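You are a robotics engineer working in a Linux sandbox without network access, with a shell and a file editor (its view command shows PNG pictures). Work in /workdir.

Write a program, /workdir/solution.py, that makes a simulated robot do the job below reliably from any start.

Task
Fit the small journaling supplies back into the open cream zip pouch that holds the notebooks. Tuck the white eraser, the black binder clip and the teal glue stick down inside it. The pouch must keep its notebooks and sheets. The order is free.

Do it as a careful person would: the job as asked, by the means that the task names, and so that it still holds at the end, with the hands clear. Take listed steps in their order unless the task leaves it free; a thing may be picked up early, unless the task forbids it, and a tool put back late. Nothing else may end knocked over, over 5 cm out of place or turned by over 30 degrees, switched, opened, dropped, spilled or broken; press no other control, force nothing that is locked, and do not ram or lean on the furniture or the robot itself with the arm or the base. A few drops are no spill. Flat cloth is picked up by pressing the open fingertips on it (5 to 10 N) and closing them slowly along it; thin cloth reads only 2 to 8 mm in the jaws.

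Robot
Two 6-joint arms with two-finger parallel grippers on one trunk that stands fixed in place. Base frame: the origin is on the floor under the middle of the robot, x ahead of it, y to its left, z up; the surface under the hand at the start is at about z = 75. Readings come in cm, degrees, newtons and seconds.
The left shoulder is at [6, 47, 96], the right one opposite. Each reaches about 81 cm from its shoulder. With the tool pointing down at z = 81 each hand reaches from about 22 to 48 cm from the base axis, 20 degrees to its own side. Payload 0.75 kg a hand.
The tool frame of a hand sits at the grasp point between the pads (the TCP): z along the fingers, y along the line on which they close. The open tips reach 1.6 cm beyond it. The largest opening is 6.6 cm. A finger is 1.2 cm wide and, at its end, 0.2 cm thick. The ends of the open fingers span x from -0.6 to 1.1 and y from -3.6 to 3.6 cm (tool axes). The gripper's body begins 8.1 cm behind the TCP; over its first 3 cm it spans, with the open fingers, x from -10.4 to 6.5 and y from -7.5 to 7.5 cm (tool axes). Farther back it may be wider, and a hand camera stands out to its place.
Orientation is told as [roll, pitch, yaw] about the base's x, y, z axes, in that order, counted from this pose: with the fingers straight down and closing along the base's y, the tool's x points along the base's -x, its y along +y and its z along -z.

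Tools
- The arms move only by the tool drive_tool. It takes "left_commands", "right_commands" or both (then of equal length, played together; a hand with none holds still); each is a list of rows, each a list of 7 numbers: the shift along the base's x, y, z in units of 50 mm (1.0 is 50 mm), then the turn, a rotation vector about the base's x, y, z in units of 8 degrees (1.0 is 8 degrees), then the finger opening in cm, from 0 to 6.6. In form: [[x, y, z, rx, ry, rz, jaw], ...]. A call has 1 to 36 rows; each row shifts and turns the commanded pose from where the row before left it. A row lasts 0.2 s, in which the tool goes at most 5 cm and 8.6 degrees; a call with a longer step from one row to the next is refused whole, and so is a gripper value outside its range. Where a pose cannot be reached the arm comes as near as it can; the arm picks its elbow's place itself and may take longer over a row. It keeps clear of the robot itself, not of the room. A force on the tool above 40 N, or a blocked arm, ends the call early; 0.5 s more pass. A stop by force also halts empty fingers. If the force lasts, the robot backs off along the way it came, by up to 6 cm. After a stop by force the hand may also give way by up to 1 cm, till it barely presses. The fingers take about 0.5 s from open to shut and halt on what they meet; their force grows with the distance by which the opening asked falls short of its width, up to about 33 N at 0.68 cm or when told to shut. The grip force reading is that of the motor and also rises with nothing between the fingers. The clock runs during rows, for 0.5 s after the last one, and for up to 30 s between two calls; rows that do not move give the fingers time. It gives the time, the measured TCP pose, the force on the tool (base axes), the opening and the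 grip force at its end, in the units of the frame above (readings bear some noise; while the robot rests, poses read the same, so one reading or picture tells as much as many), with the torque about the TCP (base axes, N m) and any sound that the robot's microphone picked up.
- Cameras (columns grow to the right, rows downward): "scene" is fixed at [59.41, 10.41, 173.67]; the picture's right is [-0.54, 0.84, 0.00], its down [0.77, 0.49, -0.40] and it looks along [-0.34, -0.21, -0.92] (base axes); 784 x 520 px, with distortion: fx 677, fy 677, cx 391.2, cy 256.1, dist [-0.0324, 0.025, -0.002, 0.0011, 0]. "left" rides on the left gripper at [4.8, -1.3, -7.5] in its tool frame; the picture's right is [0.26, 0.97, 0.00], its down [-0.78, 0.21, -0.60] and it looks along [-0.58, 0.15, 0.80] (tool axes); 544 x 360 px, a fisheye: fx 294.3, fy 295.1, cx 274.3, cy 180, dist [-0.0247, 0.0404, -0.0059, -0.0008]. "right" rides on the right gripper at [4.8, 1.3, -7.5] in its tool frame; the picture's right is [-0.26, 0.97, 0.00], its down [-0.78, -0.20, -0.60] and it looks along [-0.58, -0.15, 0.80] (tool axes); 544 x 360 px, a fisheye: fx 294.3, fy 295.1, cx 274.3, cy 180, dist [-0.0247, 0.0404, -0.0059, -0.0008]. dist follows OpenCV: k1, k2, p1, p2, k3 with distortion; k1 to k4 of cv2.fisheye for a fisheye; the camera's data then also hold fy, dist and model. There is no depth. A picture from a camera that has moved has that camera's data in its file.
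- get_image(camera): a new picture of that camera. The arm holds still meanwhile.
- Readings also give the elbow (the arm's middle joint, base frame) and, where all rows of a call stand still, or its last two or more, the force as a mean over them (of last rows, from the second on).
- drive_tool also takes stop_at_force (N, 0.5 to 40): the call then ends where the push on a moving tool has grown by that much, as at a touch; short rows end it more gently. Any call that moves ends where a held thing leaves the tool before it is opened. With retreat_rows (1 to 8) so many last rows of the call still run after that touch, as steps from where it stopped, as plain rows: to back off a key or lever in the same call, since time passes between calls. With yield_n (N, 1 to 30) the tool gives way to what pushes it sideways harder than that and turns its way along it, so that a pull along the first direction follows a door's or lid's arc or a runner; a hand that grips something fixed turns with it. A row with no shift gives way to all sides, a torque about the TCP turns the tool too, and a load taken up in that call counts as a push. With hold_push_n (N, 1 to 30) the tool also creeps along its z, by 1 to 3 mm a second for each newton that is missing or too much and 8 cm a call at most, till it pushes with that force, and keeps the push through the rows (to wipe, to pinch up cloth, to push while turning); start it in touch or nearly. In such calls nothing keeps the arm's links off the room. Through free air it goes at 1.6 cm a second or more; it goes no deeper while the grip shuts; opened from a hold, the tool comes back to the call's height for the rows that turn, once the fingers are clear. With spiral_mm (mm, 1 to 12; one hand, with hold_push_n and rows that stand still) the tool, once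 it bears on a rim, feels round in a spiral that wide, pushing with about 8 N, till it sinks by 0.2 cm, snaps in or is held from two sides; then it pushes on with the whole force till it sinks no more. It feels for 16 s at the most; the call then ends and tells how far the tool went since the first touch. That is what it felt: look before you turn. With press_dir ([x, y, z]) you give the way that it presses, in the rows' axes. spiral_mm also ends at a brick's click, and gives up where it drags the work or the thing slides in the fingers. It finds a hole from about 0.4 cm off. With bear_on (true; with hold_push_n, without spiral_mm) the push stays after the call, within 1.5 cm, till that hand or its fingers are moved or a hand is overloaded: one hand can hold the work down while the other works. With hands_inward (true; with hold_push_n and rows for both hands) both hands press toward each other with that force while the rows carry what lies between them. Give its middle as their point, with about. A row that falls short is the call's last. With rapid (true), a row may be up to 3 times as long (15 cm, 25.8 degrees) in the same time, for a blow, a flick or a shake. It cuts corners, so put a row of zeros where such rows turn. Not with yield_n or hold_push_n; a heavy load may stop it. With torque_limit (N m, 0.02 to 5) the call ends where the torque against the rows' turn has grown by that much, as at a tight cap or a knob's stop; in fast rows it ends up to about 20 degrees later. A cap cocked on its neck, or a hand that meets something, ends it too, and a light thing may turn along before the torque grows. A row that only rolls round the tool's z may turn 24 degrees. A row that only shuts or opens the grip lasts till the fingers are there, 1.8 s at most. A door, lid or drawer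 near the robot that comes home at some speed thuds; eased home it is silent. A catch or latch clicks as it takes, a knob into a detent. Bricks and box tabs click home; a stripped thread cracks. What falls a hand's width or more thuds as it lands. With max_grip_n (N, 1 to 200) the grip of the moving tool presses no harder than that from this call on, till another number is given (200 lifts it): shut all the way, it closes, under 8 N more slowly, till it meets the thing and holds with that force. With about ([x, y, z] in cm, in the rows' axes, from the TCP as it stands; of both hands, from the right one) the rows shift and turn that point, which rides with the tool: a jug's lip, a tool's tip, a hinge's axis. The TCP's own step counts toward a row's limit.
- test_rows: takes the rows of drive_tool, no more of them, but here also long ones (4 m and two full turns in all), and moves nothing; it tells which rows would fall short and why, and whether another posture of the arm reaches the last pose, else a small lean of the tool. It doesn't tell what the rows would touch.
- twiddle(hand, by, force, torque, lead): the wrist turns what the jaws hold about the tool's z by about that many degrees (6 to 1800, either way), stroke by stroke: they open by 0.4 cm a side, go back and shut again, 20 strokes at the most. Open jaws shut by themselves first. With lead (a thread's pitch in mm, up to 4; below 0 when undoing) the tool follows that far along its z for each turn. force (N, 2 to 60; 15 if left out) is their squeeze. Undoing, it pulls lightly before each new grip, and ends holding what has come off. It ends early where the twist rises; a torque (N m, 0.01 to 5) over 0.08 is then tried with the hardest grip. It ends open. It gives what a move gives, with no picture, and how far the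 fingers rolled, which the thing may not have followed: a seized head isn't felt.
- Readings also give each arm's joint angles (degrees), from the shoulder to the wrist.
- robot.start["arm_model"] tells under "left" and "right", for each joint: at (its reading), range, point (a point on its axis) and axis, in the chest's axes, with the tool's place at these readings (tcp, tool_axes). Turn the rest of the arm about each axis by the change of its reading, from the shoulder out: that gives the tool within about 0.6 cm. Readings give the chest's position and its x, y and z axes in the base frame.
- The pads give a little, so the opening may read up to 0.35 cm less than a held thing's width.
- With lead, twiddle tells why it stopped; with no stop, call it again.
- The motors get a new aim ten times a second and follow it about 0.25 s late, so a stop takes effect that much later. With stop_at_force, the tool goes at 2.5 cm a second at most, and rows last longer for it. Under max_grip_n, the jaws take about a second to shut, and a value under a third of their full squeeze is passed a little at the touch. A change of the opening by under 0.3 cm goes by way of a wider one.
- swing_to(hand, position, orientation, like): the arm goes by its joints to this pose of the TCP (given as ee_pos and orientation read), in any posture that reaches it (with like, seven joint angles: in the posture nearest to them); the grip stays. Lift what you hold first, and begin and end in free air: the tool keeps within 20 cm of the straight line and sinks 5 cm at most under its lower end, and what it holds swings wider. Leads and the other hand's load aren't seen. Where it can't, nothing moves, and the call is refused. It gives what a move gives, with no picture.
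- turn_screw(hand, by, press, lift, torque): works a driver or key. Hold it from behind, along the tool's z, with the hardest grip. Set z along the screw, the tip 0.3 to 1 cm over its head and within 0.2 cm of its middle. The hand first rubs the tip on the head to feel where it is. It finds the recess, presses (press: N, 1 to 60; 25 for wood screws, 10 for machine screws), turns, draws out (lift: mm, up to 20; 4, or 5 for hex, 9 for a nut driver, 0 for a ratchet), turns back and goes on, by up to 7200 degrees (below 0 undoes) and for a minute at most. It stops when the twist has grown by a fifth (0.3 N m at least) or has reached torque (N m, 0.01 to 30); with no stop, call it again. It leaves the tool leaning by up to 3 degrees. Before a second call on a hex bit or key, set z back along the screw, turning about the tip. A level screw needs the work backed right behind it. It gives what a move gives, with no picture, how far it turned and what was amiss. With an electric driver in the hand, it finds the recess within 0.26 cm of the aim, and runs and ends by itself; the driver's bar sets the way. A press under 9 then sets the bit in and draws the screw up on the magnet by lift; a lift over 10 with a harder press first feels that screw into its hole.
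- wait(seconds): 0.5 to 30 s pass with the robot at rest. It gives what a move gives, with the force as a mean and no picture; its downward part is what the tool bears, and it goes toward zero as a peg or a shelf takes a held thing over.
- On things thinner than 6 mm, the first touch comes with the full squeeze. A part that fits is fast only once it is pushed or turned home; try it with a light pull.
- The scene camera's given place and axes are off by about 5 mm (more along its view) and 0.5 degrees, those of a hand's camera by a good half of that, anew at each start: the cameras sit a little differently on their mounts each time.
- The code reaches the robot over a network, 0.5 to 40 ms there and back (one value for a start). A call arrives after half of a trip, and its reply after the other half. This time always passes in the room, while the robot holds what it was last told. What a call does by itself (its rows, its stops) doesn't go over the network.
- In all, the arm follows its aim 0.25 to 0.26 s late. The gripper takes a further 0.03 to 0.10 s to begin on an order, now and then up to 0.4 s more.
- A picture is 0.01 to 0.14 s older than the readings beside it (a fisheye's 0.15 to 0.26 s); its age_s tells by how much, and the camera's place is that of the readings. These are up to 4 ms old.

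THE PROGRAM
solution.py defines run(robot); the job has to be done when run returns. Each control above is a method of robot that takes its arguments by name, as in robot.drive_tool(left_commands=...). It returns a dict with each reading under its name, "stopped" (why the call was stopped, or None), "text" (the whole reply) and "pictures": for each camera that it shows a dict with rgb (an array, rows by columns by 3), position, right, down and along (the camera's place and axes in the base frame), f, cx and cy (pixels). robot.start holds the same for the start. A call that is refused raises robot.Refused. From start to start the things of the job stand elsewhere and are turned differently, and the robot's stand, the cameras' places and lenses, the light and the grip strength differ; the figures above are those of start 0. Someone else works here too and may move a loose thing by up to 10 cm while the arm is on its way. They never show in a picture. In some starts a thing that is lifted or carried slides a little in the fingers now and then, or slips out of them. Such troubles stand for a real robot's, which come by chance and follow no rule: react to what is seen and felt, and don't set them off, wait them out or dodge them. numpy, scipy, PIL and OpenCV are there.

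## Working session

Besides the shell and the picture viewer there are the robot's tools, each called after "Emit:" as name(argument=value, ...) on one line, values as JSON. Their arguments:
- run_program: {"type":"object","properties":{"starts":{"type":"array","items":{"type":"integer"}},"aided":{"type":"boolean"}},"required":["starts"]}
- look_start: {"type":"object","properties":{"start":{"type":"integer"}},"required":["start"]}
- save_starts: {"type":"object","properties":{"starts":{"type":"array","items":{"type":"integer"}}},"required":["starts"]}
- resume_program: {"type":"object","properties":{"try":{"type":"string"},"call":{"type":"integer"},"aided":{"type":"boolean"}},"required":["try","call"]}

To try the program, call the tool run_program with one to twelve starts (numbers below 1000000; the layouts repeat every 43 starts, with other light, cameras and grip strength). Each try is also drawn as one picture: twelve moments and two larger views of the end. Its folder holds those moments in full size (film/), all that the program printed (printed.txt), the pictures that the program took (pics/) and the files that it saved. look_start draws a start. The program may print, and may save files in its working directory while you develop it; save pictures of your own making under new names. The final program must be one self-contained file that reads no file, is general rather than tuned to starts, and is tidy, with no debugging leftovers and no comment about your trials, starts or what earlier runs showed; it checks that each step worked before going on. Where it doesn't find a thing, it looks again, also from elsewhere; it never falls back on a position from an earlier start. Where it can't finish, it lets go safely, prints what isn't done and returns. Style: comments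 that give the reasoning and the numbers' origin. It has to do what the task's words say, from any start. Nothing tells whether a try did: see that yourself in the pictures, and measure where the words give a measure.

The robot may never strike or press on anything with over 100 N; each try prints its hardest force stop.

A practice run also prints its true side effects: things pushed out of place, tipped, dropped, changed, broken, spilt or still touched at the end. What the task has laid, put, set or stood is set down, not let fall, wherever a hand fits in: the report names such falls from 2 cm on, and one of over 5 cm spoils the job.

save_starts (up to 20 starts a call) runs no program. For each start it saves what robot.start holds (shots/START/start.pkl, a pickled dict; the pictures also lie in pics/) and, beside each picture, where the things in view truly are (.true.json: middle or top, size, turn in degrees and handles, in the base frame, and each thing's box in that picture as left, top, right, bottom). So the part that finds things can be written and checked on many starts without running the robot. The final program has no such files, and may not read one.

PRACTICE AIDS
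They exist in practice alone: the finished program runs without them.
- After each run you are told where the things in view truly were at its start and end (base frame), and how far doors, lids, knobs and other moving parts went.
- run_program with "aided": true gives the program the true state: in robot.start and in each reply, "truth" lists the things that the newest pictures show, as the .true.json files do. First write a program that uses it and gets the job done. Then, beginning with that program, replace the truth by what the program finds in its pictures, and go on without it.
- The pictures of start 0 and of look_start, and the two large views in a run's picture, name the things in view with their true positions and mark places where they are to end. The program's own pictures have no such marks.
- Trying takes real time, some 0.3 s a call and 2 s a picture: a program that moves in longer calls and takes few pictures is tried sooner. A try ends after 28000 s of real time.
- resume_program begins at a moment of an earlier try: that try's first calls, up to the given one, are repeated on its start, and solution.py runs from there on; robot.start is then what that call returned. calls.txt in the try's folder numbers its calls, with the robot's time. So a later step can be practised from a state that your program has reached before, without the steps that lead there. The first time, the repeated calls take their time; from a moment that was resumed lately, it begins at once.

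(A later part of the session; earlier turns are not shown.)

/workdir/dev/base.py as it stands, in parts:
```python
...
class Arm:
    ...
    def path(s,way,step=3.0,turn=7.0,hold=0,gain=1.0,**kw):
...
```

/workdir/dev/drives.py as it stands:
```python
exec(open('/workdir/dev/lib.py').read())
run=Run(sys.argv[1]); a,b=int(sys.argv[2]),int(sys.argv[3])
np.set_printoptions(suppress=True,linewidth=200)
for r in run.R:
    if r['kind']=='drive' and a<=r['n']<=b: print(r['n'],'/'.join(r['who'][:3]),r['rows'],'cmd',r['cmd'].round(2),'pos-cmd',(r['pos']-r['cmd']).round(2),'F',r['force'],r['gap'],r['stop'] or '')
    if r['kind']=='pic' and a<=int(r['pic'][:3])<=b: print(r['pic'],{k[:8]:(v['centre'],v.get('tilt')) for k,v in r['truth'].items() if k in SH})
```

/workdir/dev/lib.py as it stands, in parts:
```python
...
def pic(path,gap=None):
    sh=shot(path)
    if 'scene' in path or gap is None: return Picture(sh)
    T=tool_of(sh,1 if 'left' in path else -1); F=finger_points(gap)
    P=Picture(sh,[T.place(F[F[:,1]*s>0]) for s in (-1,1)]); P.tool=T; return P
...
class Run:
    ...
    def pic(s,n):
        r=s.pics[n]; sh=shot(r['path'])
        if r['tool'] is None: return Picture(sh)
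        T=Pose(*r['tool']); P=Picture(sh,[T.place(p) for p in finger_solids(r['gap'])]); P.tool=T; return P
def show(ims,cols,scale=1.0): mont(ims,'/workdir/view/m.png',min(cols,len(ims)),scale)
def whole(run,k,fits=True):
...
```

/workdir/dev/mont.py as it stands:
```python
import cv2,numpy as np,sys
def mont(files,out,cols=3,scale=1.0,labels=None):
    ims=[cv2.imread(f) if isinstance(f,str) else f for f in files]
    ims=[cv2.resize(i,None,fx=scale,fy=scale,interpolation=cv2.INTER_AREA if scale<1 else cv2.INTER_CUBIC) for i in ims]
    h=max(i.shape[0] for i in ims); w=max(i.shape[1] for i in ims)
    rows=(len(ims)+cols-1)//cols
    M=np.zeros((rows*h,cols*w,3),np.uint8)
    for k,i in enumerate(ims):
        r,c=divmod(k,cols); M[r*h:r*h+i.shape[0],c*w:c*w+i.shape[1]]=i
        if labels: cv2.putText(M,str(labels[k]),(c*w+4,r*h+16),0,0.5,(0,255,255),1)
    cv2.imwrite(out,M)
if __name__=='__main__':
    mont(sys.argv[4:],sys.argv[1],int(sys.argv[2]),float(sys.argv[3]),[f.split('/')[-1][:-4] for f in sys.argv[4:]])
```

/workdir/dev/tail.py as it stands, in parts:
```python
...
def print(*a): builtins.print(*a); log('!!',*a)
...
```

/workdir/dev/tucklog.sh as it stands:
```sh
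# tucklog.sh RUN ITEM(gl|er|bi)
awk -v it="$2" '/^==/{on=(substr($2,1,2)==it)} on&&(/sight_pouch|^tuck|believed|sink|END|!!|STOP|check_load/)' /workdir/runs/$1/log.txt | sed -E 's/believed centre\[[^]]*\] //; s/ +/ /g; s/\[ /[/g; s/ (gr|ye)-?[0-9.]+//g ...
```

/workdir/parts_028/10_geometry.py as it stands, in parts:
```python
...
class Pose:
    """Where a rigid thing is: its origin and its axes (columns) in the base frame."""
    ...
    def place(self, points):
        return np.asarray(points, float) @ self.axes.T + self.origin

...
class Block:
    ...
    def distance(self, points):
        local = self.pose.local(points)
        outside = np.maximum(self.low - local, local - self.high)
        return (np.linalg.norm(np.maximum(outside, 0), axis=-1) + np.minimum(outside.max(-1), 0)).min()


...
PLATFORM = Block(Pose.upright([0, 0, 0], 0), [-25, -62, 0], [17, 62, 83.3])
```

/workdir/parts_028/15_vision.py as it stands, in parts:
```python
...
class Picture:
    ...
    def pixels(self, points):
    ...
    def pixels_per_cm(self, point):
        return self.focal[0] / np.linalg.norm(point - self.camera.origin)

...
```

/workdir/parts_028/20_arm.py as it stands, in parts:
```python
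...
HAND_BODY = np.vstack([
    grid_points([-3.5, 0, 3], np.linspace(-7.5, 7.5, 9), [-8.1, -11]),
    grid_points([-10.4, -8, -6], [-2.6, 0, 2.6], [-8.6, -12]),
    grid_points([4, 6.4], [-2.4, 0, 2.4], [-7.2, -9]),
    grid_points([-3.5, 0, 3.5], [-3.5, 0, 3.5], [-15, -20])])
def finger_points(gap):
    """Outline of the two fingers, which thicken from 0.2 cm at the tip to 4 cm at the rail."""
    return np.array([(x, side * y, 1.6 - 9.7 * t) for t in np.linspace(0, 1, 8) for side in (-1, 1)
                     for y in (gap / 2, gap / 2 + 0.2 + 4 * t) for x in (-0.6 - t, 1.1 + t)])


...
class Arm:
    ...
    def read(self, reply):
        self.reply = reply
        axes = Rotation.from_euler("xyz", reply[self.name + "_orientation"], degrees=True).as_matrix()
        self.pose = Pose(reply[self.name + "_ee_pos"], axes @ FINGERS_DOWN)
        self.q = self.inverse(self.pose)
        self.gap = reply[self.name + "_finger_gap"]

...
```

```bash
cd /workdir; grep -n -v "cand \(gl\|bi\)" runs/028_start88/log.txt | sed -n 25,175p | cut -c1-170
```

```text
28:   gone True 0.99
29:  064_scene find_pouch ca q0.48 r0.00 v1.00 d[ 0.2 -0.1  0.2] w[ 0.  0. -1.]
30:== eraser t=89.5
31:  066_scene find_pouch ca q0.48 r0.00 v1.00 d[0.1 0.  0.1] w[ 0. -0.  0.]
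32:  066_scene cand er 0.67/0.74@[23 18] 
33:  069_left cand er 0.54/0.62@[23 18] 
35:  066_scene sharpened bi q0.35 r0.68 v1.00 d[4.2 0.1 0. ] w[ 0.  0. -1.]
36:  066_scene sharpened er q0.67 r0.74 v1.00 d[0.2 0.6 0. ] w[0. 0. 3.]
37:  located [23.2 18.1 75.6] -95
38:  plan_move True 1.8 s
39:take left hd-133 tilt19 open4.2 cost17.4 comfort18 q[ 48.  22. 126.  34.  35. -74.]
40:  072_left take er q0.70 r0.09 v1.00 d[ 0.7 -0.5 -0. ] w[-0.  5.  1.]
41:  074_left take er q0.08 r-0.24 v1.00 d[0.  0.4 0.5] w[-0. -1.  4.]
42:!! eraser: it is no longer where it was
43:== eraser t=111.5
44:  078_scene find_pouch ca q0.47 r0.00 v1.00 d[ 0. -0.  0.] w[ 0. -0. -0.]
45:  078_scene cand er 0.67/0.60@[22 27] 
46:  081_left cand er  
47:  084_left cand er  
48:  087_left cand er  
49:  090_left cand er  
50:  094_right cand er  
51:  098_left cand er  
52:  102_right cand er  
53:  106_left cand er 0.58/0.41@[22 29] 
54:  109_left cand er  
55:  113_right cand er  
56:  117_left cand er  
57:  121_right cand er  
58:  125_left cand er  
59:!! eraser: it is not to be seen
60:== eraser t=219.2
61:  127_scene find_pouch ca q0.47 r0.00 v1.00 d[-0.  0.  0.] w[ 0. -0.  0.]
62:  127_scene cand er 0.67/0.58@[22 27] 
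63:  130_left cand er  
64:  134_right cand er  
65:  137_right cand er 0.62/0.83@[21 28] 
67:  127_scene sharpened er q0.67 r0.59 v1.00 d[0.6 0.7 0. ] w[ 0.  0. -0.]
68:  located [21.7 27.3 75.6] -91
69:  plan_move True 1.6 s
70:take left hd-129 tilt19 open4.2 cost17.4 comfort5 q[ 36.  14. 143.  40.  30. -89.]
71:  141_left take er q0.68 r0.19 v1.00 d[ 1.  -0.7  0. ] w[-1.  4. -3.]
72:  143_left take er q0.68 r0.62 v1.00 d[ 0.2  0.2 -0.2] w[-1.  2.  0.]
73:  145_left take er q0.72 r0.51 v1.00 d[ 0.   0.1 -0. ] w[-1.  0. -0.]
74:STOP 146 stopped in row 2 (left hand): the force on the tool passed its limit at 40 N (the readings are from after the stop); the commanded pose is now the measured on
75:!! eraser: the fingers met something
76:== eraser t=272.6
77:  151_scene find_pouch ca q0.48 r0.00 v1.00 d[-0.  0.  0.] w[ 0. -0. -0.]
78:  151_scene cand er 0.67/0.62@[22 27] 
79:  154_left cand er  
80:  157_left cand er 0.42/0.20@[52  0] 
81:  160_left cand er  
82:  163_left cand er  
83:  167_right cand er  
84:  170_right cand er  
85:  174_left cand er  
86:  178_right cand er  
87:  182_left cand er  
88:  185_left cand er  
89:  189_right cand er  
90:  193_left cand er  
91:  197_right cand er  
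92:  201_left cand er  
93:!! eraser: it is not to be seen
94:== binder clip t=382.1
95:  203_scene find_pouch ca q0.47 r0.00 v1.00 d[ 0. -0.  0.] w[-0.  0. -0.]
98:  206_right cand er  
99:  203_scene sharpened bi q0.35 r0.72 v1.00 d[-1.   0.4 -0. ] w[0. 0. 0.]
100:  located [ 30.6 -12.7  75.8] -54
101:take right hd-54 tilt32 open6.6 cost3.0 comfort28 q[ 69.  44.  87. -28.  71. 138.]
102:  209_right take bi q0.64 r0.88 v1.00 d[ 0.6 -0.2 -0.3] w[2. 4. 4.]
103:  209_right take bi q0.49 r0.87 v1.00 d[ 0.3 -0.  -0.1] w[ 1. -1. -2.]
104:  211_right take bi q0.64 r0.67 v1.00 d[-0.1 -0.1 -0. ] w[-0.  1.  0.]
105:  213_right take bi q0.61 r0.51 v1.00 d[-0.  -0.  -0.1] w[-0.  1. -0.]
106:   sink False
107:  taken gap 3.08 foot[-3.5 -0.   3.8] tilt58
108:  225_right sight_pouch ca q0.64 r0.00 v0.51 d[-2.1  0.1 -0.9] w[-0. -1.  1.]
109:  227_right sight_pouch ca q0.51 r0.00 v1.00 d[-0.1 -0.4 -0.1] w[-1.  1. -0.]
110:  229_right check_load foot[-3.6 -0.1  4.2] tilt57 lean-0
111:  229_right sight_pouch ca q0.27 r0.00 v0.18 d[ 0.2  0.6 -0. ] w[-0. -0.  1.]
112:tuck right q[36. 43. 70. 69. 29. 75.] tilt57 foot[-3.6 -0.1  4.2]
113:   believed centre[-5.2 -0.  91.2] foot[-4.4  0.  88.6] |  
114:   believed centre[-2.  -0.5 90.8] foot[-1.2 -0.4 88.3] |  
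115:   sink False
116:   believed centre[-2.  -0.7 88.6] foot[-1.3 -0.6 86.1] |  
117:   hop
118:   believed centre[-2.  -0.8 89.2] foot[-1.2 -0.8 86.6] |  
119:   believed centre[-2.3 -3.  88.9] foot[-1.5 -2.9 86.4] |  
120:   sink True
121:   believed centre[-2.3 -3.2 87.4] foot[-1.6 -3.2 84.9] |  
122:   sink True
123:   believed centre[-2.1 -3.1 85.3] foot[-1.3 -3.  82.8] |  
124:   sink poke
125:   hop
126:   believed centre[-1.9 -3.  87.4] foot[-1.  -2.9 84.9] |  
127:   sink True
128:   believed centre[-2.  -3.2 85.3] foot[-1.2 -3.1 82.8] |  
129:  confirm binder clip t=482.6
130:  297_scene find_pouch ca q0.42 r0.00 v1.00 d[-0.1 -0.5 -0.1] w[-0.  0.  3.]
133:== eraser t=496.5
134:  302_scene find_pouch ca q0.42 r0.00 v1.00 d[-0. -0.  0.] w[0. 0. 0.]
135:  302_scene cand er 0.67/0.58@[22 27] 
136:  305_left cand er  
137:  308_left cand er  
138:  311_left cand er  
139:  314_left cand er  
140:  318_right cand er  
141:  322_left cand er  
142:  326_right cand er  
143:  330_left cand er 0.56/0.40@[22 29] 
144:  333_left cand er  
145:  337_right cand er  
146:  341_left cand er  
147:  345_right cand er  
148:  349_left cand er  
149:!! eraser: it is not to be seen
150:== eraser t=604.0
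151:  351_scene find_pouch ca q0.42 r0.00 v1.00 d[ 0. -0.  0.] w[-0.  0.  0.]
152:  351_scene cand er 0.67/0.59@[22 27] 
153:  354_left cand er  
154:  358_right cand er  
155:  362_left cand er  
156:  366_right cand er  
157:  369_right cand er  
158:  373_left cand er 0.54/0.13@[23 28] 
159:  351_scene sharpened er q0.67 r0.59 v1.00 d[-0.7  1.6  0. ] w[0. 0. 0.]
160:  located [21.7 27.3 75.6] 89
161:  plan_move True 1.4 s
162:take left hd179 tilt12 open4.2 cost18.4 comfort4 q[ 44.  16. 136.  13.  37. 121.]
163:  377_left take er q0.64 r0.80 v1.00 d[ 0.2  0.7 -0.4] w[ 1. -3. -2.]
164:  379_left take er q0.63 r0.65 v1.00 d[ 0.  -0.1 -0.1] w[ 0.  0. -0.]
165:  381_left take er q0.62 r0.68 v1.00 d[ 0.  -0.   0.1] w[-0.  0.  0.]
166:   sink False
167:!! eraser: the grip is not sound
168:== eraser t=682.6
169:  393_scene find_pouch ca q0.42 r0.00 v1.00 d[-0. -0.  0.] w[-0.  0.  0.]
170:  393_scene cand er  
171:  396_right cand er  
172:  400_left cand er  
173:  404_right cand er  
174:  408_left cand er  
175:  412_right cand er  
176:  416_left cand er  
177:  419_left cand er 0.40/0.37@[34  0] 
178:  422_left cand er  
179:  426_right cand er  
180:  430_left cand er  
181:  434_right cand er  
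182:  438_left cand er  
183:!! eraser: it is not to be seen
184:!! Not in the pouch: eraser.
```

View /workdir/runs/028_start88/film.png

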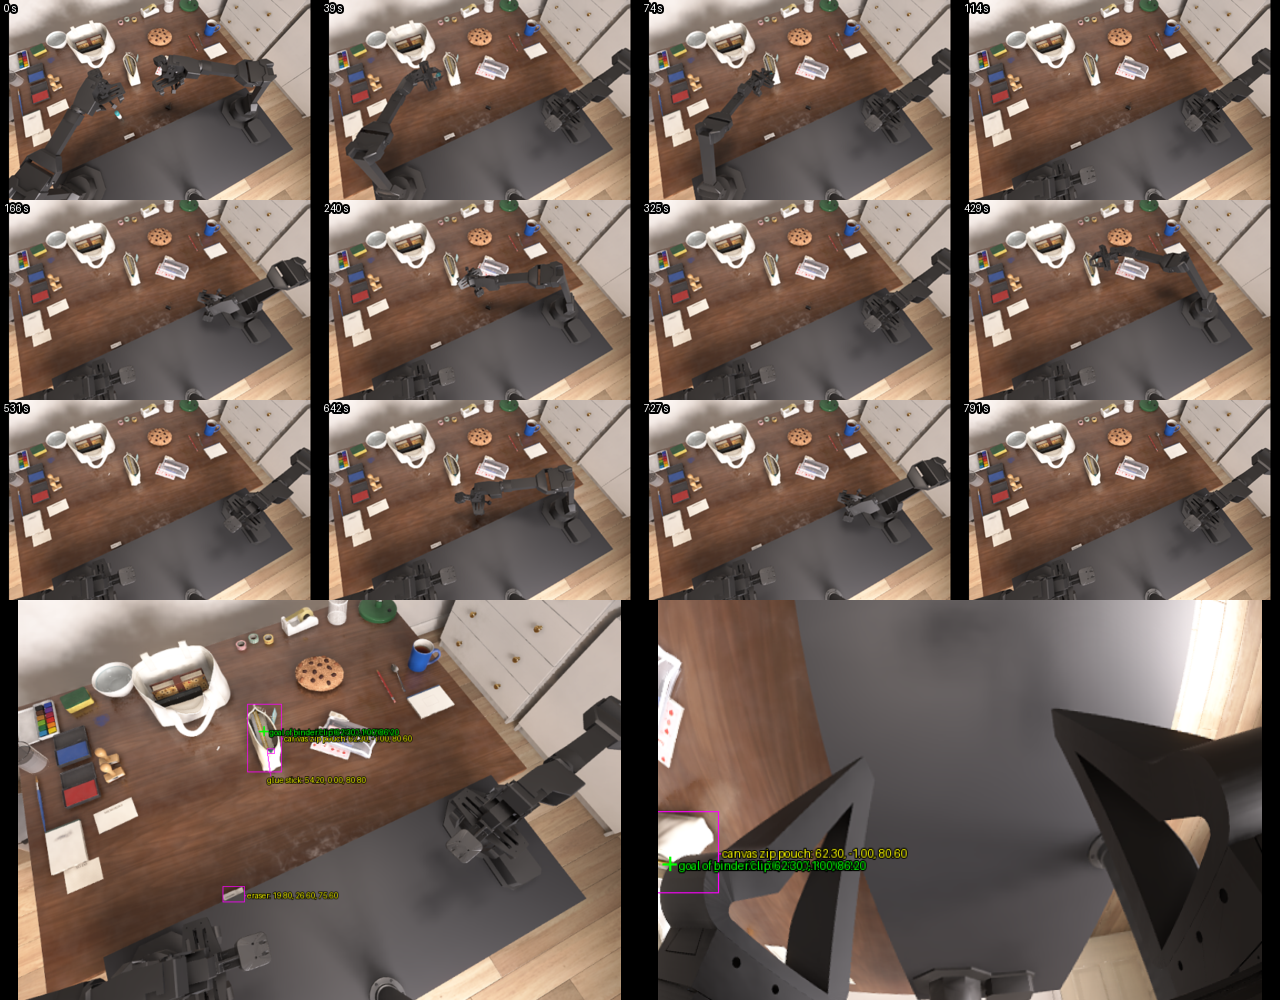

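```bash
cd /workdir; cat > /tmp/v.py <<'E'
import sys; sys.path.insert(0,'/workdir/dev')
exec(open('/workdir/dev/lib.py').read())
r=Run('028_start88')
ims=[]
for k in ['081_left','084_left','106_left','109_left','130_left','134_right','145_left','381_left','400_left']:
    im=whole(r,k); P=r.pic(k); cv2.circle(im,np.int32(P.pixels(np.array([21.7,27.3,75.6]))),9,(0,0,255),1); ims.append(im)
    print(k,P.camera.origin.round(1),[ (np.round(p[0],1),round(q,2)) for x in r.R if x.get('pic')==k and x['kind']=='search' and x['name']=='eraser' for p,q,v in x['found'][:1]])
show(ims,3,0.85)
E
python /tmp/v.py; python dev/drives.py 028_start88 140 150;  python dev/drives.py 028_start88 376 392
```

```text
081_left [18.  36.5 99.5] [(array([20.9, 26.9, 74.4]), np.float64(0.56)), (array([ 61.3, -11.5,  76. ]), np.float64(0.32)), (array([20.1, 27.8, 77.4]), np.float64(0.35))]
084_left [ 46.    5.5 101.4] [(array([68.7,  1.1, 75.7]), np.float64(0.47)), (array([60. , -2.4, 76.5]), np.float64(0.53)), (array([58.3,  1.4, 77.7]), np.float64(0.16))]
106_left [ 15.6  38.9 102.4] [(array([22.7, 28.2, 74.1]), np.float64(0.58)), (array([59.7, -3.7, 76.1]), np.float64(0.33)), (array([21.2, 32.3, 78.7]), np.float64(0.24))]
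109_left [ 36.2   6.8 101.4] [(array([ 54.1, -13.9,  77.1]), np.float64(0.39)), (array([ 58.1, -14.2,  76.9]), np.float64(0.33)), (array([ 45.8, -14.3,  78. ]), np.float64(0.08))]
130_left [13.8 33.2 99.5] [(array([21.3, 27. , 74.4]), np.float64(0.45)), (array([20.5, 27.3, 77.2]), np.float64(0.41)), (array([ 45.7, -30.2,  78.1]), np.float64(0.1))]
134_right [ 46.   -5.8 101.4] [(array([76.3, 54.9, 76.4]), np.float64(0.33)), (array([66.9, 10.6, 75.2]), np.float64(0.25)), (array([57.6,  4.7, 78.2]), np.float64(0.14))]
145_left [22.  31.7 84. ] []
381_left [23.9 22.5 85.6] []
400_left [23.5  7.4 99.6] [(array([ 45.1, -19.1,  76.8]), np.float64(0.34)), (array([ 54.8, -45.9,  76.1]), np.float64(0.22)), (array([ 49.1, -36.9,  77.8]), np.float64(0.08))]
140 follow/line/g 7 cmd [24.14 30.04 79.92] pos-cmd [-2.35 -1.53  2.36] F [ 1.7 -2.6  7.1] 4.16 
141_left {}
142 follow/line/g 5 cmd [23.9  27.84 77.07] pos-cmd [-2.67 -1.08  2.16] F [-4.1  7.7  6. ] 4.14 
143_left {}
144 follow/line/g 7 cmd [24.05 26.92 74.87] pos-cmd [-2.67 -0.98  2.41] F [-7.8 14.  19.9] 4.08 
145_left {}
146 follow/line/g 2 cmd [24.03 26.9  74.65] pos-cmd [-2.68 -0.96  2.68] F [ 3.8 -1.5  5.4] 4.24 stopped in row 2 (left hand): the force on the tool passed its limit at 40 N (the readings are from after the stop); the commanded pose is now the measured one
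147 <genexpr>/set_jaws/recover 1 cmd [21.35 25.94 77.33] pos-cmd [ 0.24 -0.05  0.12] F [4.3 0.4 2.8] 5.26 
148 follow/line/g 9 cmd [21.4  25.97 93.32] pos-cmd [ 0.    0.13 -0.68] F [ 0.1 -0.9 -9.3] 5.74 
149 follow/swing/park 7 cmd [  2.65  28.25 107.3 ] pos-cmd [ 0.38 -0.24 -0.48] F [ 0.5 -2.7 -9.1] 5.74 
150 follow/swing/park 2 cmd [  2.74 -28.27 106.24] pos-cmd [-0.    0.27  0.35] F [-3.4 10.4  8.3] 6.59 
376 follow/line/g 7 cmd [23.77 29.66 80.13] pos-cmd [-1.93 -2.    2.  ] F [ 2.8 -1.2  7. ] 4.2 
377_left {}
378 follow/line/g 5 cmd [23.54 29.49 76.87] pos-cmd [-2.24 -1.64  1.98] F [-2.4  7.9  5.7] 4.18 
379_left {}
380 follow/line/g 7 cmd [23.5  29.37 74.66] pos-cmd [-2.2  -1.54  4.17] F [-3.8  7.5  5.9] 4.18 
381_left {}
382 follow/line/g 7 cmd [23.15 29.72 72.44] pos-cmd [-1.78 -1.95  5.77] F [-3.   3.7  5.7] 4.2 
383 follow/bob/g 1 cmd [23.07 29.81 72.29] pos-cmd [-1.77 -2.01  5.77] F [-5.2  8.2  4.6] 4.18 
384 follow/bob/g 1 cmd [22.98 29.9  72.13] pos-cmd [-1.68 -2.1   5.91] F [-4.7  7.8  3.4] 4.2 
385 follow/bob/g 1 cmd [22.9  29.98 71.98] pos-cmd [-1.61 -2.17  6.02] F [-1.2  5.4  5.6] 4.18 
386 follow/bob/g 1 cmd [22.82 30.07 71.82] pos-cmd [-1.53 -2.26  6.17] F [-1.1  4.1  7.1] 4.18 
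387 follow/bob/g 1 cmd [22.73 30.16 71.67] pos-cmd [-1.44 -2.36  6.31] F [-1.   4.6  6.8] 4.18 
388 follow/bob/g 1 cmd [22.73 30.16 72.23] pos-cmd [-1.44 -2.36  5.75] F [-0.9  4.4  5.4] 4.2 
389 <genexpr>/set_jaws/take 1 cmd [22.73 30.16 72.23] pos-cmd [-1.47 -2.46  5.75] F [ 0.1 -2.3  4.5] 0.0 
390 <genexpr>/set_jaws/recover 1 cmd [22.73 30.16 72.23] pos-cmd [-1.46 -2.43  5.74] F [0.3 1.6 4.1] 1.5 
391 follow/line/g 9 cmd [23.05 29.97 87.47] pos-cmd [-1.65 -2.26  4.96] F [ -0.1  -0.7 -10.5] 1.5 
392 follow/swing/park 26 cmd [  4.26  30.62 101.66] pos-cmd [-1.3  -2.56  5.1 ] F [ 0.9 -3.1 -6.7] 1.5 
```

View /workdir/view/m.png

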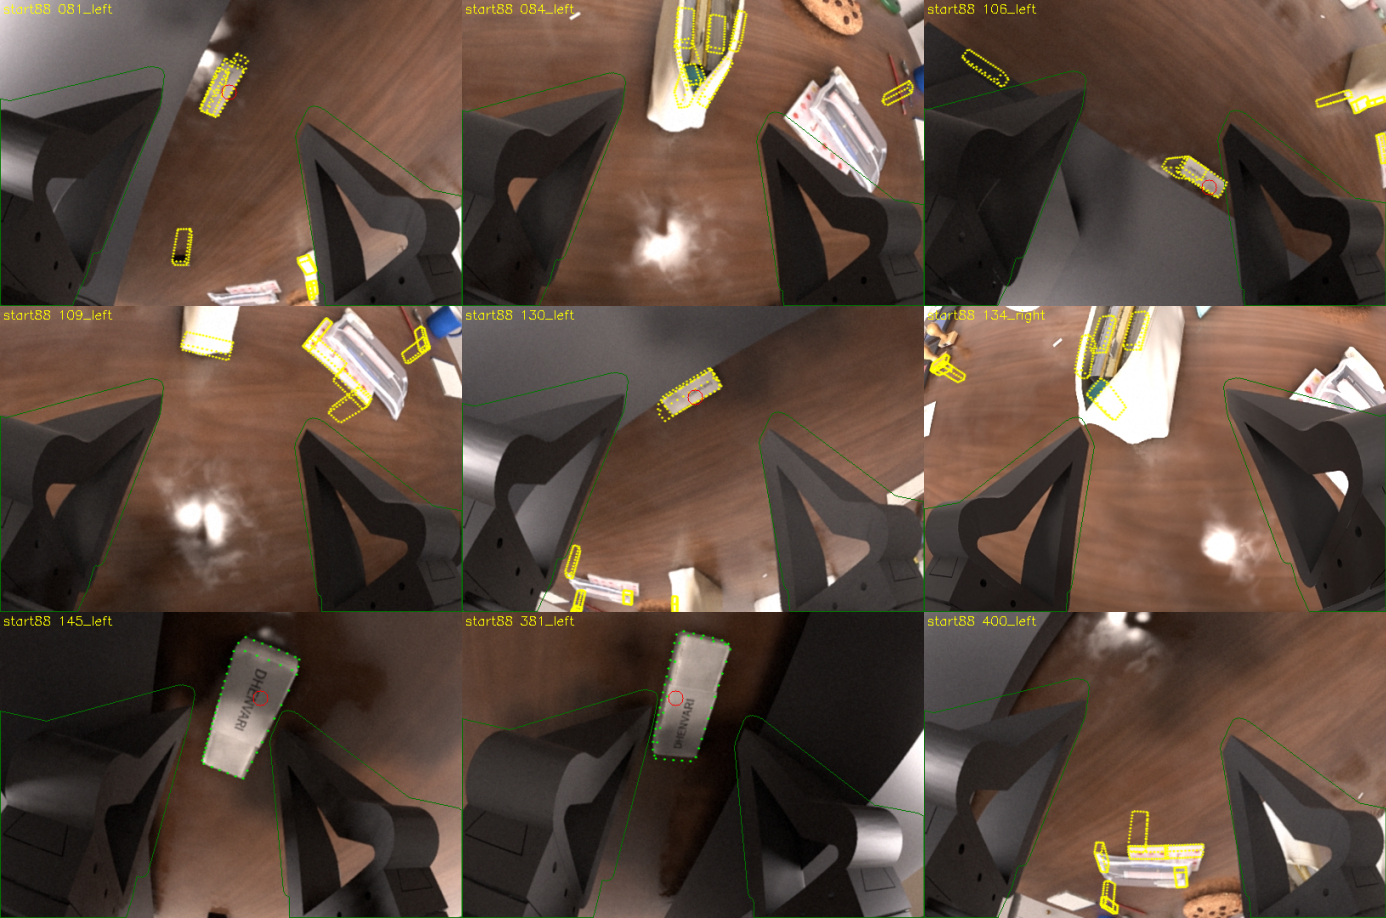

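```bash
cd /workdir; cat > /tmp/v.py <<'E'
import sys; sys.path.insert(0,'/workdir/dev')
exec(open('/workdir/dev/lib.py').read())
r=Run('028_start88')
for k in ['143_left','145_left','379_left','381_left']:
    T=Pose(*r.pics[k]['tool']); 
    for nm,pts in (('body',HAND_BODY),('fing',finger_points(4.2))):
        W=T.place(pts); d=[PLATFORM.distance(w[None]) for w in W]; i=np.argmin(d); print(k,T.origin.round(1),nm,round(d[i],1),W[i].round(1),pts[i].round(1))
    print(T.axes.round(2).T)
E
python /tmp/v.py; grep -n "^38[0-9]\|^14[2-6]" runs/028_start88/calls.txt | cut -c1-250; for s in 87 98; do sh dev/tucklog.sh 028_start$s er | cut -c1-120;  sh dev/tucklog.sh 028_start$s bi | cut -c1-120; ls runs/028_start$s/film runs/028_start$s/pics | tail -8; done
```

```text
143_left [21.2 26.8 79.2] body 4.1 [20.5 34.5 85.4] [ 6.4 -2.4 -7.2]
143_left [21.2 26.8 79.2] fing 0.8 [17.6 29.3 83.7] [ 1.7 -4.6 -3.9]
[[-0.    0.98 -0.19]
 [ 0.97 -0.04 -0.22]
 [-0.22 -0.18 -0.96]]
145_left [21.4 25.9 77.3] body 2.8 [17.8 30.3 85.9] [ 3.  -5.6 -8.1]
145_left [21.4 25.9 77.3] fing 0.6 [17.6 28.7 83.4] [ 1.8 -5.2 -5.3]
[[-0.01  0.99 -0.15]
 [ 0.97 -0.03 -0.24]
 [-0.24 -0.15 -0.96]]
379_left [21.3 27.8 78.8] body 4.2 [20.1 21.2 86.1] [ 6.4  2.4 -7.2]
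379_left [21.3 27.8 78.8] fing 0.7 [17.6 26.2 83.6] [ 1.7  4.6 -3.9]
[[-0.06 -1.   -0.05]
 [-0.97  0.05  0.22]
 [-0.22  0.06 -0.97]]
381_left [21.3 27.8 78.8] body 4.2 [20.1 21.1 86.1] [ 6.4  2.4 -7.2]
381_left [21.3 27.8 78.8] fing 0.7 [17.6 26.1 83.6] [ 1.7  4.6 -3.9]
[[-0.06 -1.   -0.05]
 [-0.97  0.05  0.22]
 [-0.22  0.06 -0.97]]
142:142 261.0 s drive_tool
143:143 261.0 s get_image
144:144 263.3 s drive_tool
145:145 263.3 s get_image
146:146 264.8 s drive_tool
380:380 672.3 s drive_tool
381:381 672.3 s get_image
382:382 673.8 s drive_tool
383:383 674.5 s drive_tool
384:384 675.2 s drive_tool
385:385 675.9 s drive_tool
386:386 676.6 s drive_tool
387:387 677.4 s drive_tool
388:388 678.1 s drive_tool
389:389 679.4 s drive_tool
hit>hit>hit>hit>hit> 160_right sight_pouch ca q0.58 r0.00 v0.63 d[-0.1 -0.6 0.5] w[-1. 0. -3.]
 162_right sight_pouch ca q0.47 r0.00 v1.00 d[-0.4 -0.1 0.5] w[-0. -0. -1.]
 164_right check_load foot[-3.5 0.4 4.3] tilt54 lean1
 164_right sight_pouch ca q0.25 r0.00 v0.23 d[-0.4 -0.1 -0.5] w[-0. 0. -0.]
tuck right q[33. 40. 72. 62. 20. 89.] tilt54 foot[-3.5 0.4 4.3]
 foot[-4.1 0.2 88.7] | 
 foot[2.1 -0.3 88.2] | 
hit> foot[2.1 -0.6 86.2] | 
 foot[2. -0.7 86.2] | 
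 foot[1.9 -3.3 86.4] | 
FREE> foot[1.8 -3.6 84.7] | 
FREE> foot[2.2 -3.5 82.6] | 
hit> 240_right sight_pouch ca q0.56 r0.00 v0.66 d[0.2 -0.3 0.5] w[2. 1. -2.]
 242_right sight_pouch ca q0.49 r0.00 v1.00 d[0.3 -0. 0.4] w[1. 0. -1.]
 244_right check_load foot[-3. 0.2 4.1] tilt51 lean-1
 244_right sight_pouch ca q0.31 r0.00 v0.25 d[-1.4 -0.4 -0.3] w[0. -0. 1.]
tuck right q[29. 44. 62. 54. 35. 89.] tilt51 foot[-3. 0.2 4.1]
 foot[-3.3 0.5 88.6] | 
 foot[-1.2 -0.2 88.2] | 
hit> foot[-1.4 -0.5 85.3] | 
 foot[-1.5 -0.7 85.5] | 
 foot[-1.1 -2.6 85.4] | 
FREE> foot[-1.4 -2.8 84.1] | 
FREE> foot[-1. -2.7 82.4] | 
hit> foot[-0.6 -2.7 84.7] | 
FREE> foot[-1. -2.7 82.5] | 
!! All three are in the pouch.
281_right.json
281_right.png
351_scene.json
351_scene.png
354_right.json
354_right.png
356_scene.json
356_scene.png
FREE>STOP 80 stopped in row 1 (right hand): the force on the tool passed its limit at 40 N (the readings are from after 
 086_right sight_pouch ca q0.56 r0.00 v0.73 d[0.6 0.3 0.2] w[-0. -0. 0.]
 088_right sight_pouch ca q0.44 r0.00 v1.00 d[-0.4 -0.2 -0.1] w[0. -1. 1.]
 090_right check_load foot[-4. 0.5 4.6] tilt53 lean2
 090_right sight_pouch ca q0.26 r0.00 v0.22 d[0.2 0.2 0.3] w[0. -0. -0.]
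tuck right q[38. 41. 69. 53. 24. 95.] tilt53 foot[-4. 0.5 4.6]
 foot[-3.9 0.1 87.5] | 
 foot[2.2 -0.3 88.1] | 
hit> foot[2.1 -0.7 86.1] | 
 foot[1.9 -0.7 86.6] | 
 foot[2.2 -3.2 86.3] | 
FREE> foot[2. -3.5 84.7] | 
FREE> foot[2.2 -3.6 81.7] | 
FREE>hit>hit> 202_right sight_pouch ca q0.56 r0.00 v0.67 d[0.1 0. 0.5] w[0. -3. 3.]
 204_right sight_pouch ca q0.52 r0.00 v0.97 d[-0.2 -0.3 -0.2] w[1. -0. -1.]
 206_right check_load foot[-3. 0.3 3.7] tilt51 lean-1
 206_right sight_pouch ca q0.33 r0.00 v0.25 d[0.1 0.5 0.2] w[0. -0. 1.]
tuck right q[35. 42. 67. 53. 33. 88.] tilt51 foot[-3. 0.3 3.7]
 foot[-4.2 -0.2 88.1] | 
 foot[-1.2 -0.3 88.2] | 
hit> foot[-1.3 -0.6 85.7] | 
 foot[-1.5 -0.7 86.2] | 
 foot[-1.2 -2.8 86. ] | 
FREE> foot[-1.3 -3.1 84.5] | 
FREE> foot[-1.2 -2.8 82.9] | 
hit> foot[-0.9 -2.7 85.2] | 
FREE> foot[-1.2 -2.9 82.8] | 
!! All three are in the pouch.
306_scene.json
306_scene.png
310_left.json
310_left.png
313_left.json
313_left.png
316_scene.json
316_scene.png
```

```bash
cd /workdir; cat > /tmp/v.py <<'E'
import sys; sys.path.insert(0,'/workdir/dev')
exec(open('/workdir/dev/lib.py').read())
ims=[]
for n in ['028_start87','028_start98','028_start90','028_start94']:
    r=Run(n); ks=list(r.pics)
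    sel=[k for k in ks if 'scene' in k][-1:]+[k for k in ks if 'scene' not in k][-1:]
    for k in sel:
        P=r.pic(k); pp=Pose(*r.pics[k]['pouch'])
        a,b=P.pixels(pp.origin); kk=P.pixels_per_cm(pp.origin)*24/460
        im=cv2.warpAffine(np.uint8(P.rgb[...,::-1]),np.array([[kk,0,a-230*kk],[0,kk,b-230*kk]]),(460,460),flags=cv2.INTER_CUBIC|cv2.WARP_INVERSE_MAP)
        cv2.putText(im,n+' '+k,(3,15),0,.5,(0,255,255)); ims.append(im)
show(ims,4,0.85)
E
python /tmp/v.py; ls runs/028_start87/film
```

```text
00_0s.png
01_17s.png
02_56s.png
03_77s.png
04_94s.png
05_136s.png
06_167s.png
07_227s.png
08_283s.png
09_317s.png
10_417s.png
11_429s.png
```

View /workdir/view/m.png

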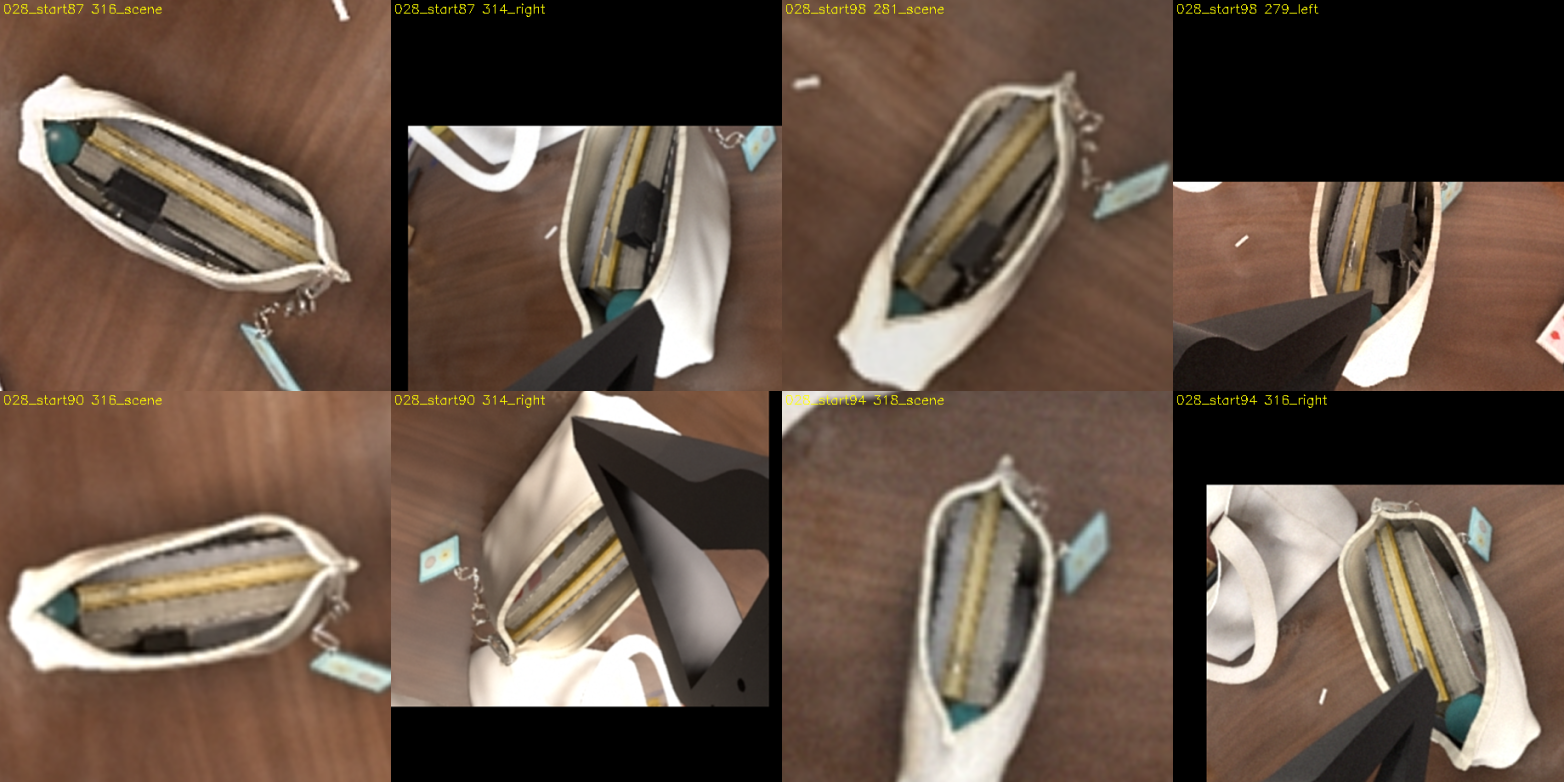

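```bash
cd /workdir; for d in runs/027_start* runs/028_start*; do echo "== $d"; awk '/^== binder/{f=1} /^== (glue|eraser)/{f=0} f' $d/log.txt | grep -A40 "^tuck" | grep -v "cand\|find_pouch\|hop\|confirm" | tail -n +1 | awk '/^tuck/{print $2} /sink/{printf "%s ", $2} /believed/{sub(/.*foot/,""); s=$0} /sink poke/{printf "[%s] ", s} /END/{print; } END{print s}' | tr '\n' ' ' | cut -c1-330; echo; done
```

```text
== runs/027_start34
right False True True poke [[-1.1 -2.9 83.4] | bi[-1.1 -3.1 86.1] t86 [83.2, 88.9] kr-3.9 gr-1.5 ye-0.1] True   END gl[-8.  -0.2 80.8] t7 [75.8, 85.9] | er[ 4.6 -2.9 78.1] t90 [75.4, 80.8] | bi[-0.6 -3.3 77.4] t88 [74.4, 80.4] [57.2, -5.8, 80.6] [-1.3 -3.  83.1] | bi[-0.4 -3.4 77.5] t88 [74.5, 80.6] kr-4.1 gr-1.5 ye-0.1 

== runs/027_start37
right False True True poke [[-1.3 -2.9 83. ] | bi[-1.1 -3.5 85.4] t85 [82.5, 88.4] kr-3.7 gr-1.5 ye-0.1] True   END gl[-7.9 -0.6 81. ] t4 [76.0, 86.0] | er[ 4.8 -2.8 78.6] t90 [75.8, 81.5] | bi[-2.1 -3.4 77.8] t86 [74.8, 80.9] [62.3, -6.0, 80.6] [-1.3 -3.  82.9] | bi[-2.1 -3.4 77.8] t86 [74.7, 80.9] kr-3.9 gr-1.5 ye-0.1 

== runs/027_start39
right False True True poke [[-0.8 -2.6 82.1] | bi[-1.4 -3.6 85.3] t82 [82.3, 88.3] kr-4.0 gr-1.6 ye-0.2] True   END gl[-7.9 -0.6 80.9] t9 [75.8, 85.9] | bi[-1.4 -3.2 82.2] t90 [79.2, 85.3] [62.3, -1.0, 80.6] [-0.9 -2.7 82. ] | bi[-1.9 -3.3 82.8] t90 [80.0, 85.6] kr-4.1 gr-1.6 ye-0.2 

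== runs/027_start40
right False True True poke [[-1.2 -2.9 83. ] | bi[-1.9 -2.7 85.8] t83 [82.6, 88.9] kr-3.6 gr-1.3 ye0.0] True   END gl[-7.9 -0.3 80.8] t10 [75.7, 85.9] | er[ 1.  -2.9 78.9] t91 [75.8, 82.1] | bi[-2.6 -3.2 77.8] t87 [74.7, 80.9] [67.2, -5.9, 80.6] [-1.3 -3.  82.8] | bi[-2.5 -3.3 77.8] t87 [74.7, 80.9] kr-3.8 gr-1.4 ye-0.1 

== runs/027_start44
right False True True poke [[-1.4 -3.  83.4] | bi[-2.8 -3.2 85.5] t84 [82.4, 88.7] kr-3.4 gr-1.6 ye-0.2] True   END gl[-8.4 -0.7 80.8] t8 [75.8, 85.9] | bi[-2.7 -3.3 77.8] t88 [74.7, 80.9] [66.8, -5.9, 80.6] [-1.7 -3.1 83.1] | bi[-2.6 -3.3 77.9] t88 [74.8, 80.9] kr-3.7 gr-1.5 ye-0.1 

== runs/027_start48
right False True True poke [[-1.5 -3.3 84.1] | bi[-3.5 -3.  85.7] t78 [82.9, 88.6] kr-3.6 gr-1.4 ye-0.0] True   END gl[-8.4 -0.1 80.8] t6 [75.8, 85.9] | er[ 0.5 -2.9 79.3] t92 [76.1, 82.4] | bi[-4.1 -3.3 77.8] t85 [74.7, 80.9] [66.9, -15.8, 80.6] [-1.3 -3.5 83.9] | bi[-4.1 -3.3 77.8] t85 [74.7, 80.9] kr-3.8 gr-1.4 ye-0.0 

== runs/027_start69
left False True True poke [[-1.4 -2.8 82.6] | bi[-1.5 -2.8 85.5] t81 [82.7, 88.2] kr-3.4 gr-1.3 ye0.2] True   END gl[-8.3  0.2 80.8] t2 [75.9, 85.7] | bi[-1.6 -3.1 82. ] t90 [79.3, 84.7] [58.4, 29.2, 80.6] [-1.4 -2.6 82.4] | bi[-1.6 -3.2 82. ] t87 [79.3, 84.7] kr-3.7 gr-1.2 ye0.2 

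== runs/027_start71
left False True True poke [[-1.3 -3.  82. ] | bi[-1.7 -2.5 84.7] t91 [81.8, 87.6] kr-3.5 gr-1.5 ye0.0] True   END gl[-8.1 -0.4 81. ] t2 [76.0, 85.9] | bi[-2.8 -2.7 80.6] t85 [77.5, 83.6] [57.1, 4.3, 80.6] [-1.4 -2.9 81.8] | bi[-2.8 -2.8 81. ] t87 [77.9, 84.1] kr-3.6 gr-1.4 ye0.1 

== runs/028_start100
right False True True poke [[-0.9 -2.5 82.6] |  ] True [-0.9 -2.5 82.6] |   

== runs/028_start103
right False True True poke [[-1.2 -2.7 83. ] |  ] True [-1.5 -2.6 82.7] |   

== runs/028_start109
right False True True poke [[-1.2 -2.5 81.7] |  ] True [-1.2 -2.6 81.5] |   

== runs/028_start115
 

== runs/028_start121
left False True True poke [[-1.4 -2.9 81. ] |  ] True [-1.5 -2.8 80.8] |   

== runs/028_start127
left False True True poke [[-1.5 -2.8 81.6] |  ] True [-1.5 -2.8 81.7] |   

== runs/028_start128
right False True True poke [[-1.3 -2.3 81.6] |  ] True [-1.1 -2.5 81.3] |   

== runs/028_start87
right False True True poke [[-1.  -2.7 82.4] |  ] True [-1.  -2.7 82.5] |   

== runs/028_start88
right False True True poke [[-1.3 -3.  82.8] |  ] True [-1.2 -3.1 82.8] |   

== runs/028_start90
right False True True poke [[-1.1 -2.7 80.7] |  ] True [-1.3 -2.6 80.6] |   

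== runs/028_start94
right False True True poke [[-1.2 -2.7 83. ] |  ] True [-1.1 -2.9 82.7] |   

== runs/028_start98
right False True True poke [[-1.2 -2.8 82.9] |  ] True [-1.2 -2.9 82.8] |   
```

```bash
cd /workdir; cat dev/t_bob.py; python dev/t_bob.py 028 | cut -c1-200; python dev/t_bob.py 027 | cut -c1-200
```

```text
exec(open('/workdir/dev/lib.py').read())
import os
def bobs(pats):
  for pat in pats:
    for d in sorted(glob.glob(f'/workdir/runs/{pat}*')):
        run=Run(os.path.basename(d)); R=[r for r in run.R if r['kind'] in('drive','pic')]; i=0; load=None; first=False
        while i<len(R):
            r=R[i]
            if r['kind']=='pic':
                if r['load']: load=r['load'][0]
                if any(f['pic']==r['pic'] and f['who']=='sight_pouch' for f in run.fits): first=True
                i+=1; continue
            if r['who'][1]=='bob' and r['rows']==1 and r['gap']<3.4 and 'tuck' in r['who']:
                j=i
                while j<len(R) and R[j]['kind']=='drive' and R[j]['who'][1]=='bob' and R[j]['rows']==1 and (j<=i+1 or R[j]['cmd'][2]<=R[j-1]['cmd'][2]+1e-6): j+=1
                prev=[x for x in R[:i] if x['kind']=='drive'][-1]; seg=R[i:j]
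                if len(seg)>2:
                    step=seg[0]['cmd'][2]-seg[1]['cmd'][2]; z=np.array([x['pos'][2] for x in seg])
                    lag=z-prev['pos'][2]+step+seg[0]['cmd'][2]-np.array([x['cmd'][2] for x in seg])
                    hit=j<len(R) and R[j]['kind']=='drive' and R[j]['rows']==1 and R[j]['who'][1]=='bob'
                    nxt=next(x for x in R[j:] if x['kind']=='pic'); t=nxt['truth'].get(load,{}).get('foot_top_z')
                    yield run.name,seg[0]['n'],load,first,hit,lag,z,t,seg
                    first=False
                i=max(j,i+1)
            else: i+=1
if __name__=='__main__':
    for name,n,load,first,hit,lag,z,t,seg in bobs(sys.argv[1:]):
        if first and load!='glue stick': print(f"{name[1:3]}_{name[9:]:4}{n:4} {load[:2]} {'H' if hit else 'F'} {t[0] if t else '':5}",' '.join(f'{x*10:.0f}' for x in lag))
28_100  139 er H       0 2 4 1 2 2 3 4 -1 -1 2 0 2 3 5 7 8
28_100  220 bi H       0 1 2 3 1 2 4 5 5 2 3 4 4 5 5 4 6 8
28_103  142 er H       2 4 4 3 4 3 1 2 4 5 5 6 6 8
28_103  310 bi H       1 2 4 5 1 3 1 3 0 1 1 3 3 5 6 8
28_109  139 er H       -0 2 2 4 3 -1 1 3 2 4 3 5 7 9
28_109  218 bi H       0 2 2 2 -0 -2 -2 -1 0 1 3 -0 1 1 3 -0 2 3 3 5 7
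28_115  344 er H       1 3 5 6 7 7 3 5 7 9
28_121   96 er H       1 2 2 2 3 3 3 4 4 2 3 3 4 3 4 4 4 6 7 9
28_121  192 bi H       0 1 2 2 1 1 2 3 3 2 3 4 4 3 3 3 4 6 8
28_127  252 er H       0 0 -1 0 1 1 2 2 1 1 2 1 1 -0 1 1 1 3 5 6 8
28_127  371 bi H       1 1 2 2 2 -0 1 2 1 2 1 1 0 1 1 2 2 3 4 6 8
28_128  162 er H       1 -1 2 1 3 1 1 3 2 3 5 7 8
28_128  241 bi H       1 1 2 4 5 4 3 3 1 2 1 2 4 5 5 6 2 3 4 5 6 8
28_87   172 er H       1 2 2 2 0 2 5 5 5 4 5 4 6 8
28_87   248 bi H       -0 2 5 5 4 5 4 4 1 3 4 4 5 3 4 3 5 7 9
28_88   234 bi H       2 0 2 2 0 2 2 4 5 5 5 5 5 6 7 9
28_90   129 er H       2 3 3 3 1 3 0 1 2 2 3 5 6 5 7 9
28_90   243 bi H       0 1 2 2 2 3 1 3 4 3 3 4 3 4 5 6 4 6 7 9
28_94   146 er H       0 1 3 2 5 4 2 4 6 8
28_94   253 bi H       1 4 3 2 2 0 1 2 3 4 3 4 1 3 5 8
28_98    98 er H       2 2 4 3 4 4 4 3 5 5 2 4 6 8
28_98   211 bi H       1 0 -0 3 1 2 3 4 1 3 4 4 5 5 5 7 9
27_34   150 er H  85.9 0 2 4 4 1 2 3 4 -0 1 3 3 5 6 8
27_34   241 bi H  85.7 0 2 -0 2 1 2 4 4 5 5 6 2 4 6 7 9
27_37   135 er H  85.8 1 1 0 2 4 4 5 4 1 4 4 6 3 4 5 7 9
27_37   224 bi H  85.7 0 3 0 1 2 2 3 4 5 5 4 4 6 7 9
27_39   125 er H  85.9 1 3 3 4 4 2 2 4 5 5 5 3 5 3 5 7 8
27_39   253 bi H  85.2 1 3 0 2 4 2 1 3 4 5 5 4 5 3 5 2 4 4 5 7 9
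27_40   166 er H  85.9 2 3 3 2 5 2 3 -1 1 3 3 2 4 5 3 5 7 9
27_40   261 bi H  85.5 2 3 4 4 -0 2 -0 -1 1 3 5 5 5 5 7 9
27_44   231 bi H  85.5 2 4 6 3 1 2 2 5 3 5 7 7 9
27_48   126 er H  85.9 1 2 4 3 4 1 2 3 4 4 5 7 9
27_48   247 bi H  86.4 -1 1 1 1 2 4 6 7
27_69   142 er H  85.9 2 0 2 4 5 4 3 5 2 4 3 4 5 4 6 8
27_69   287 bi H  85.8 2 1 3 2 4 2 1 3 3 1 3 3 3 3 5 7 9
27_71   151 er H  85.9 2 -0 2 3 4 4 2 -1 1 3 3 2 3 5 6 8
27_71   287 bi H  85.7 1 1 0 2 3 2 3 1 2 4 4 1 3 5 7 9
```

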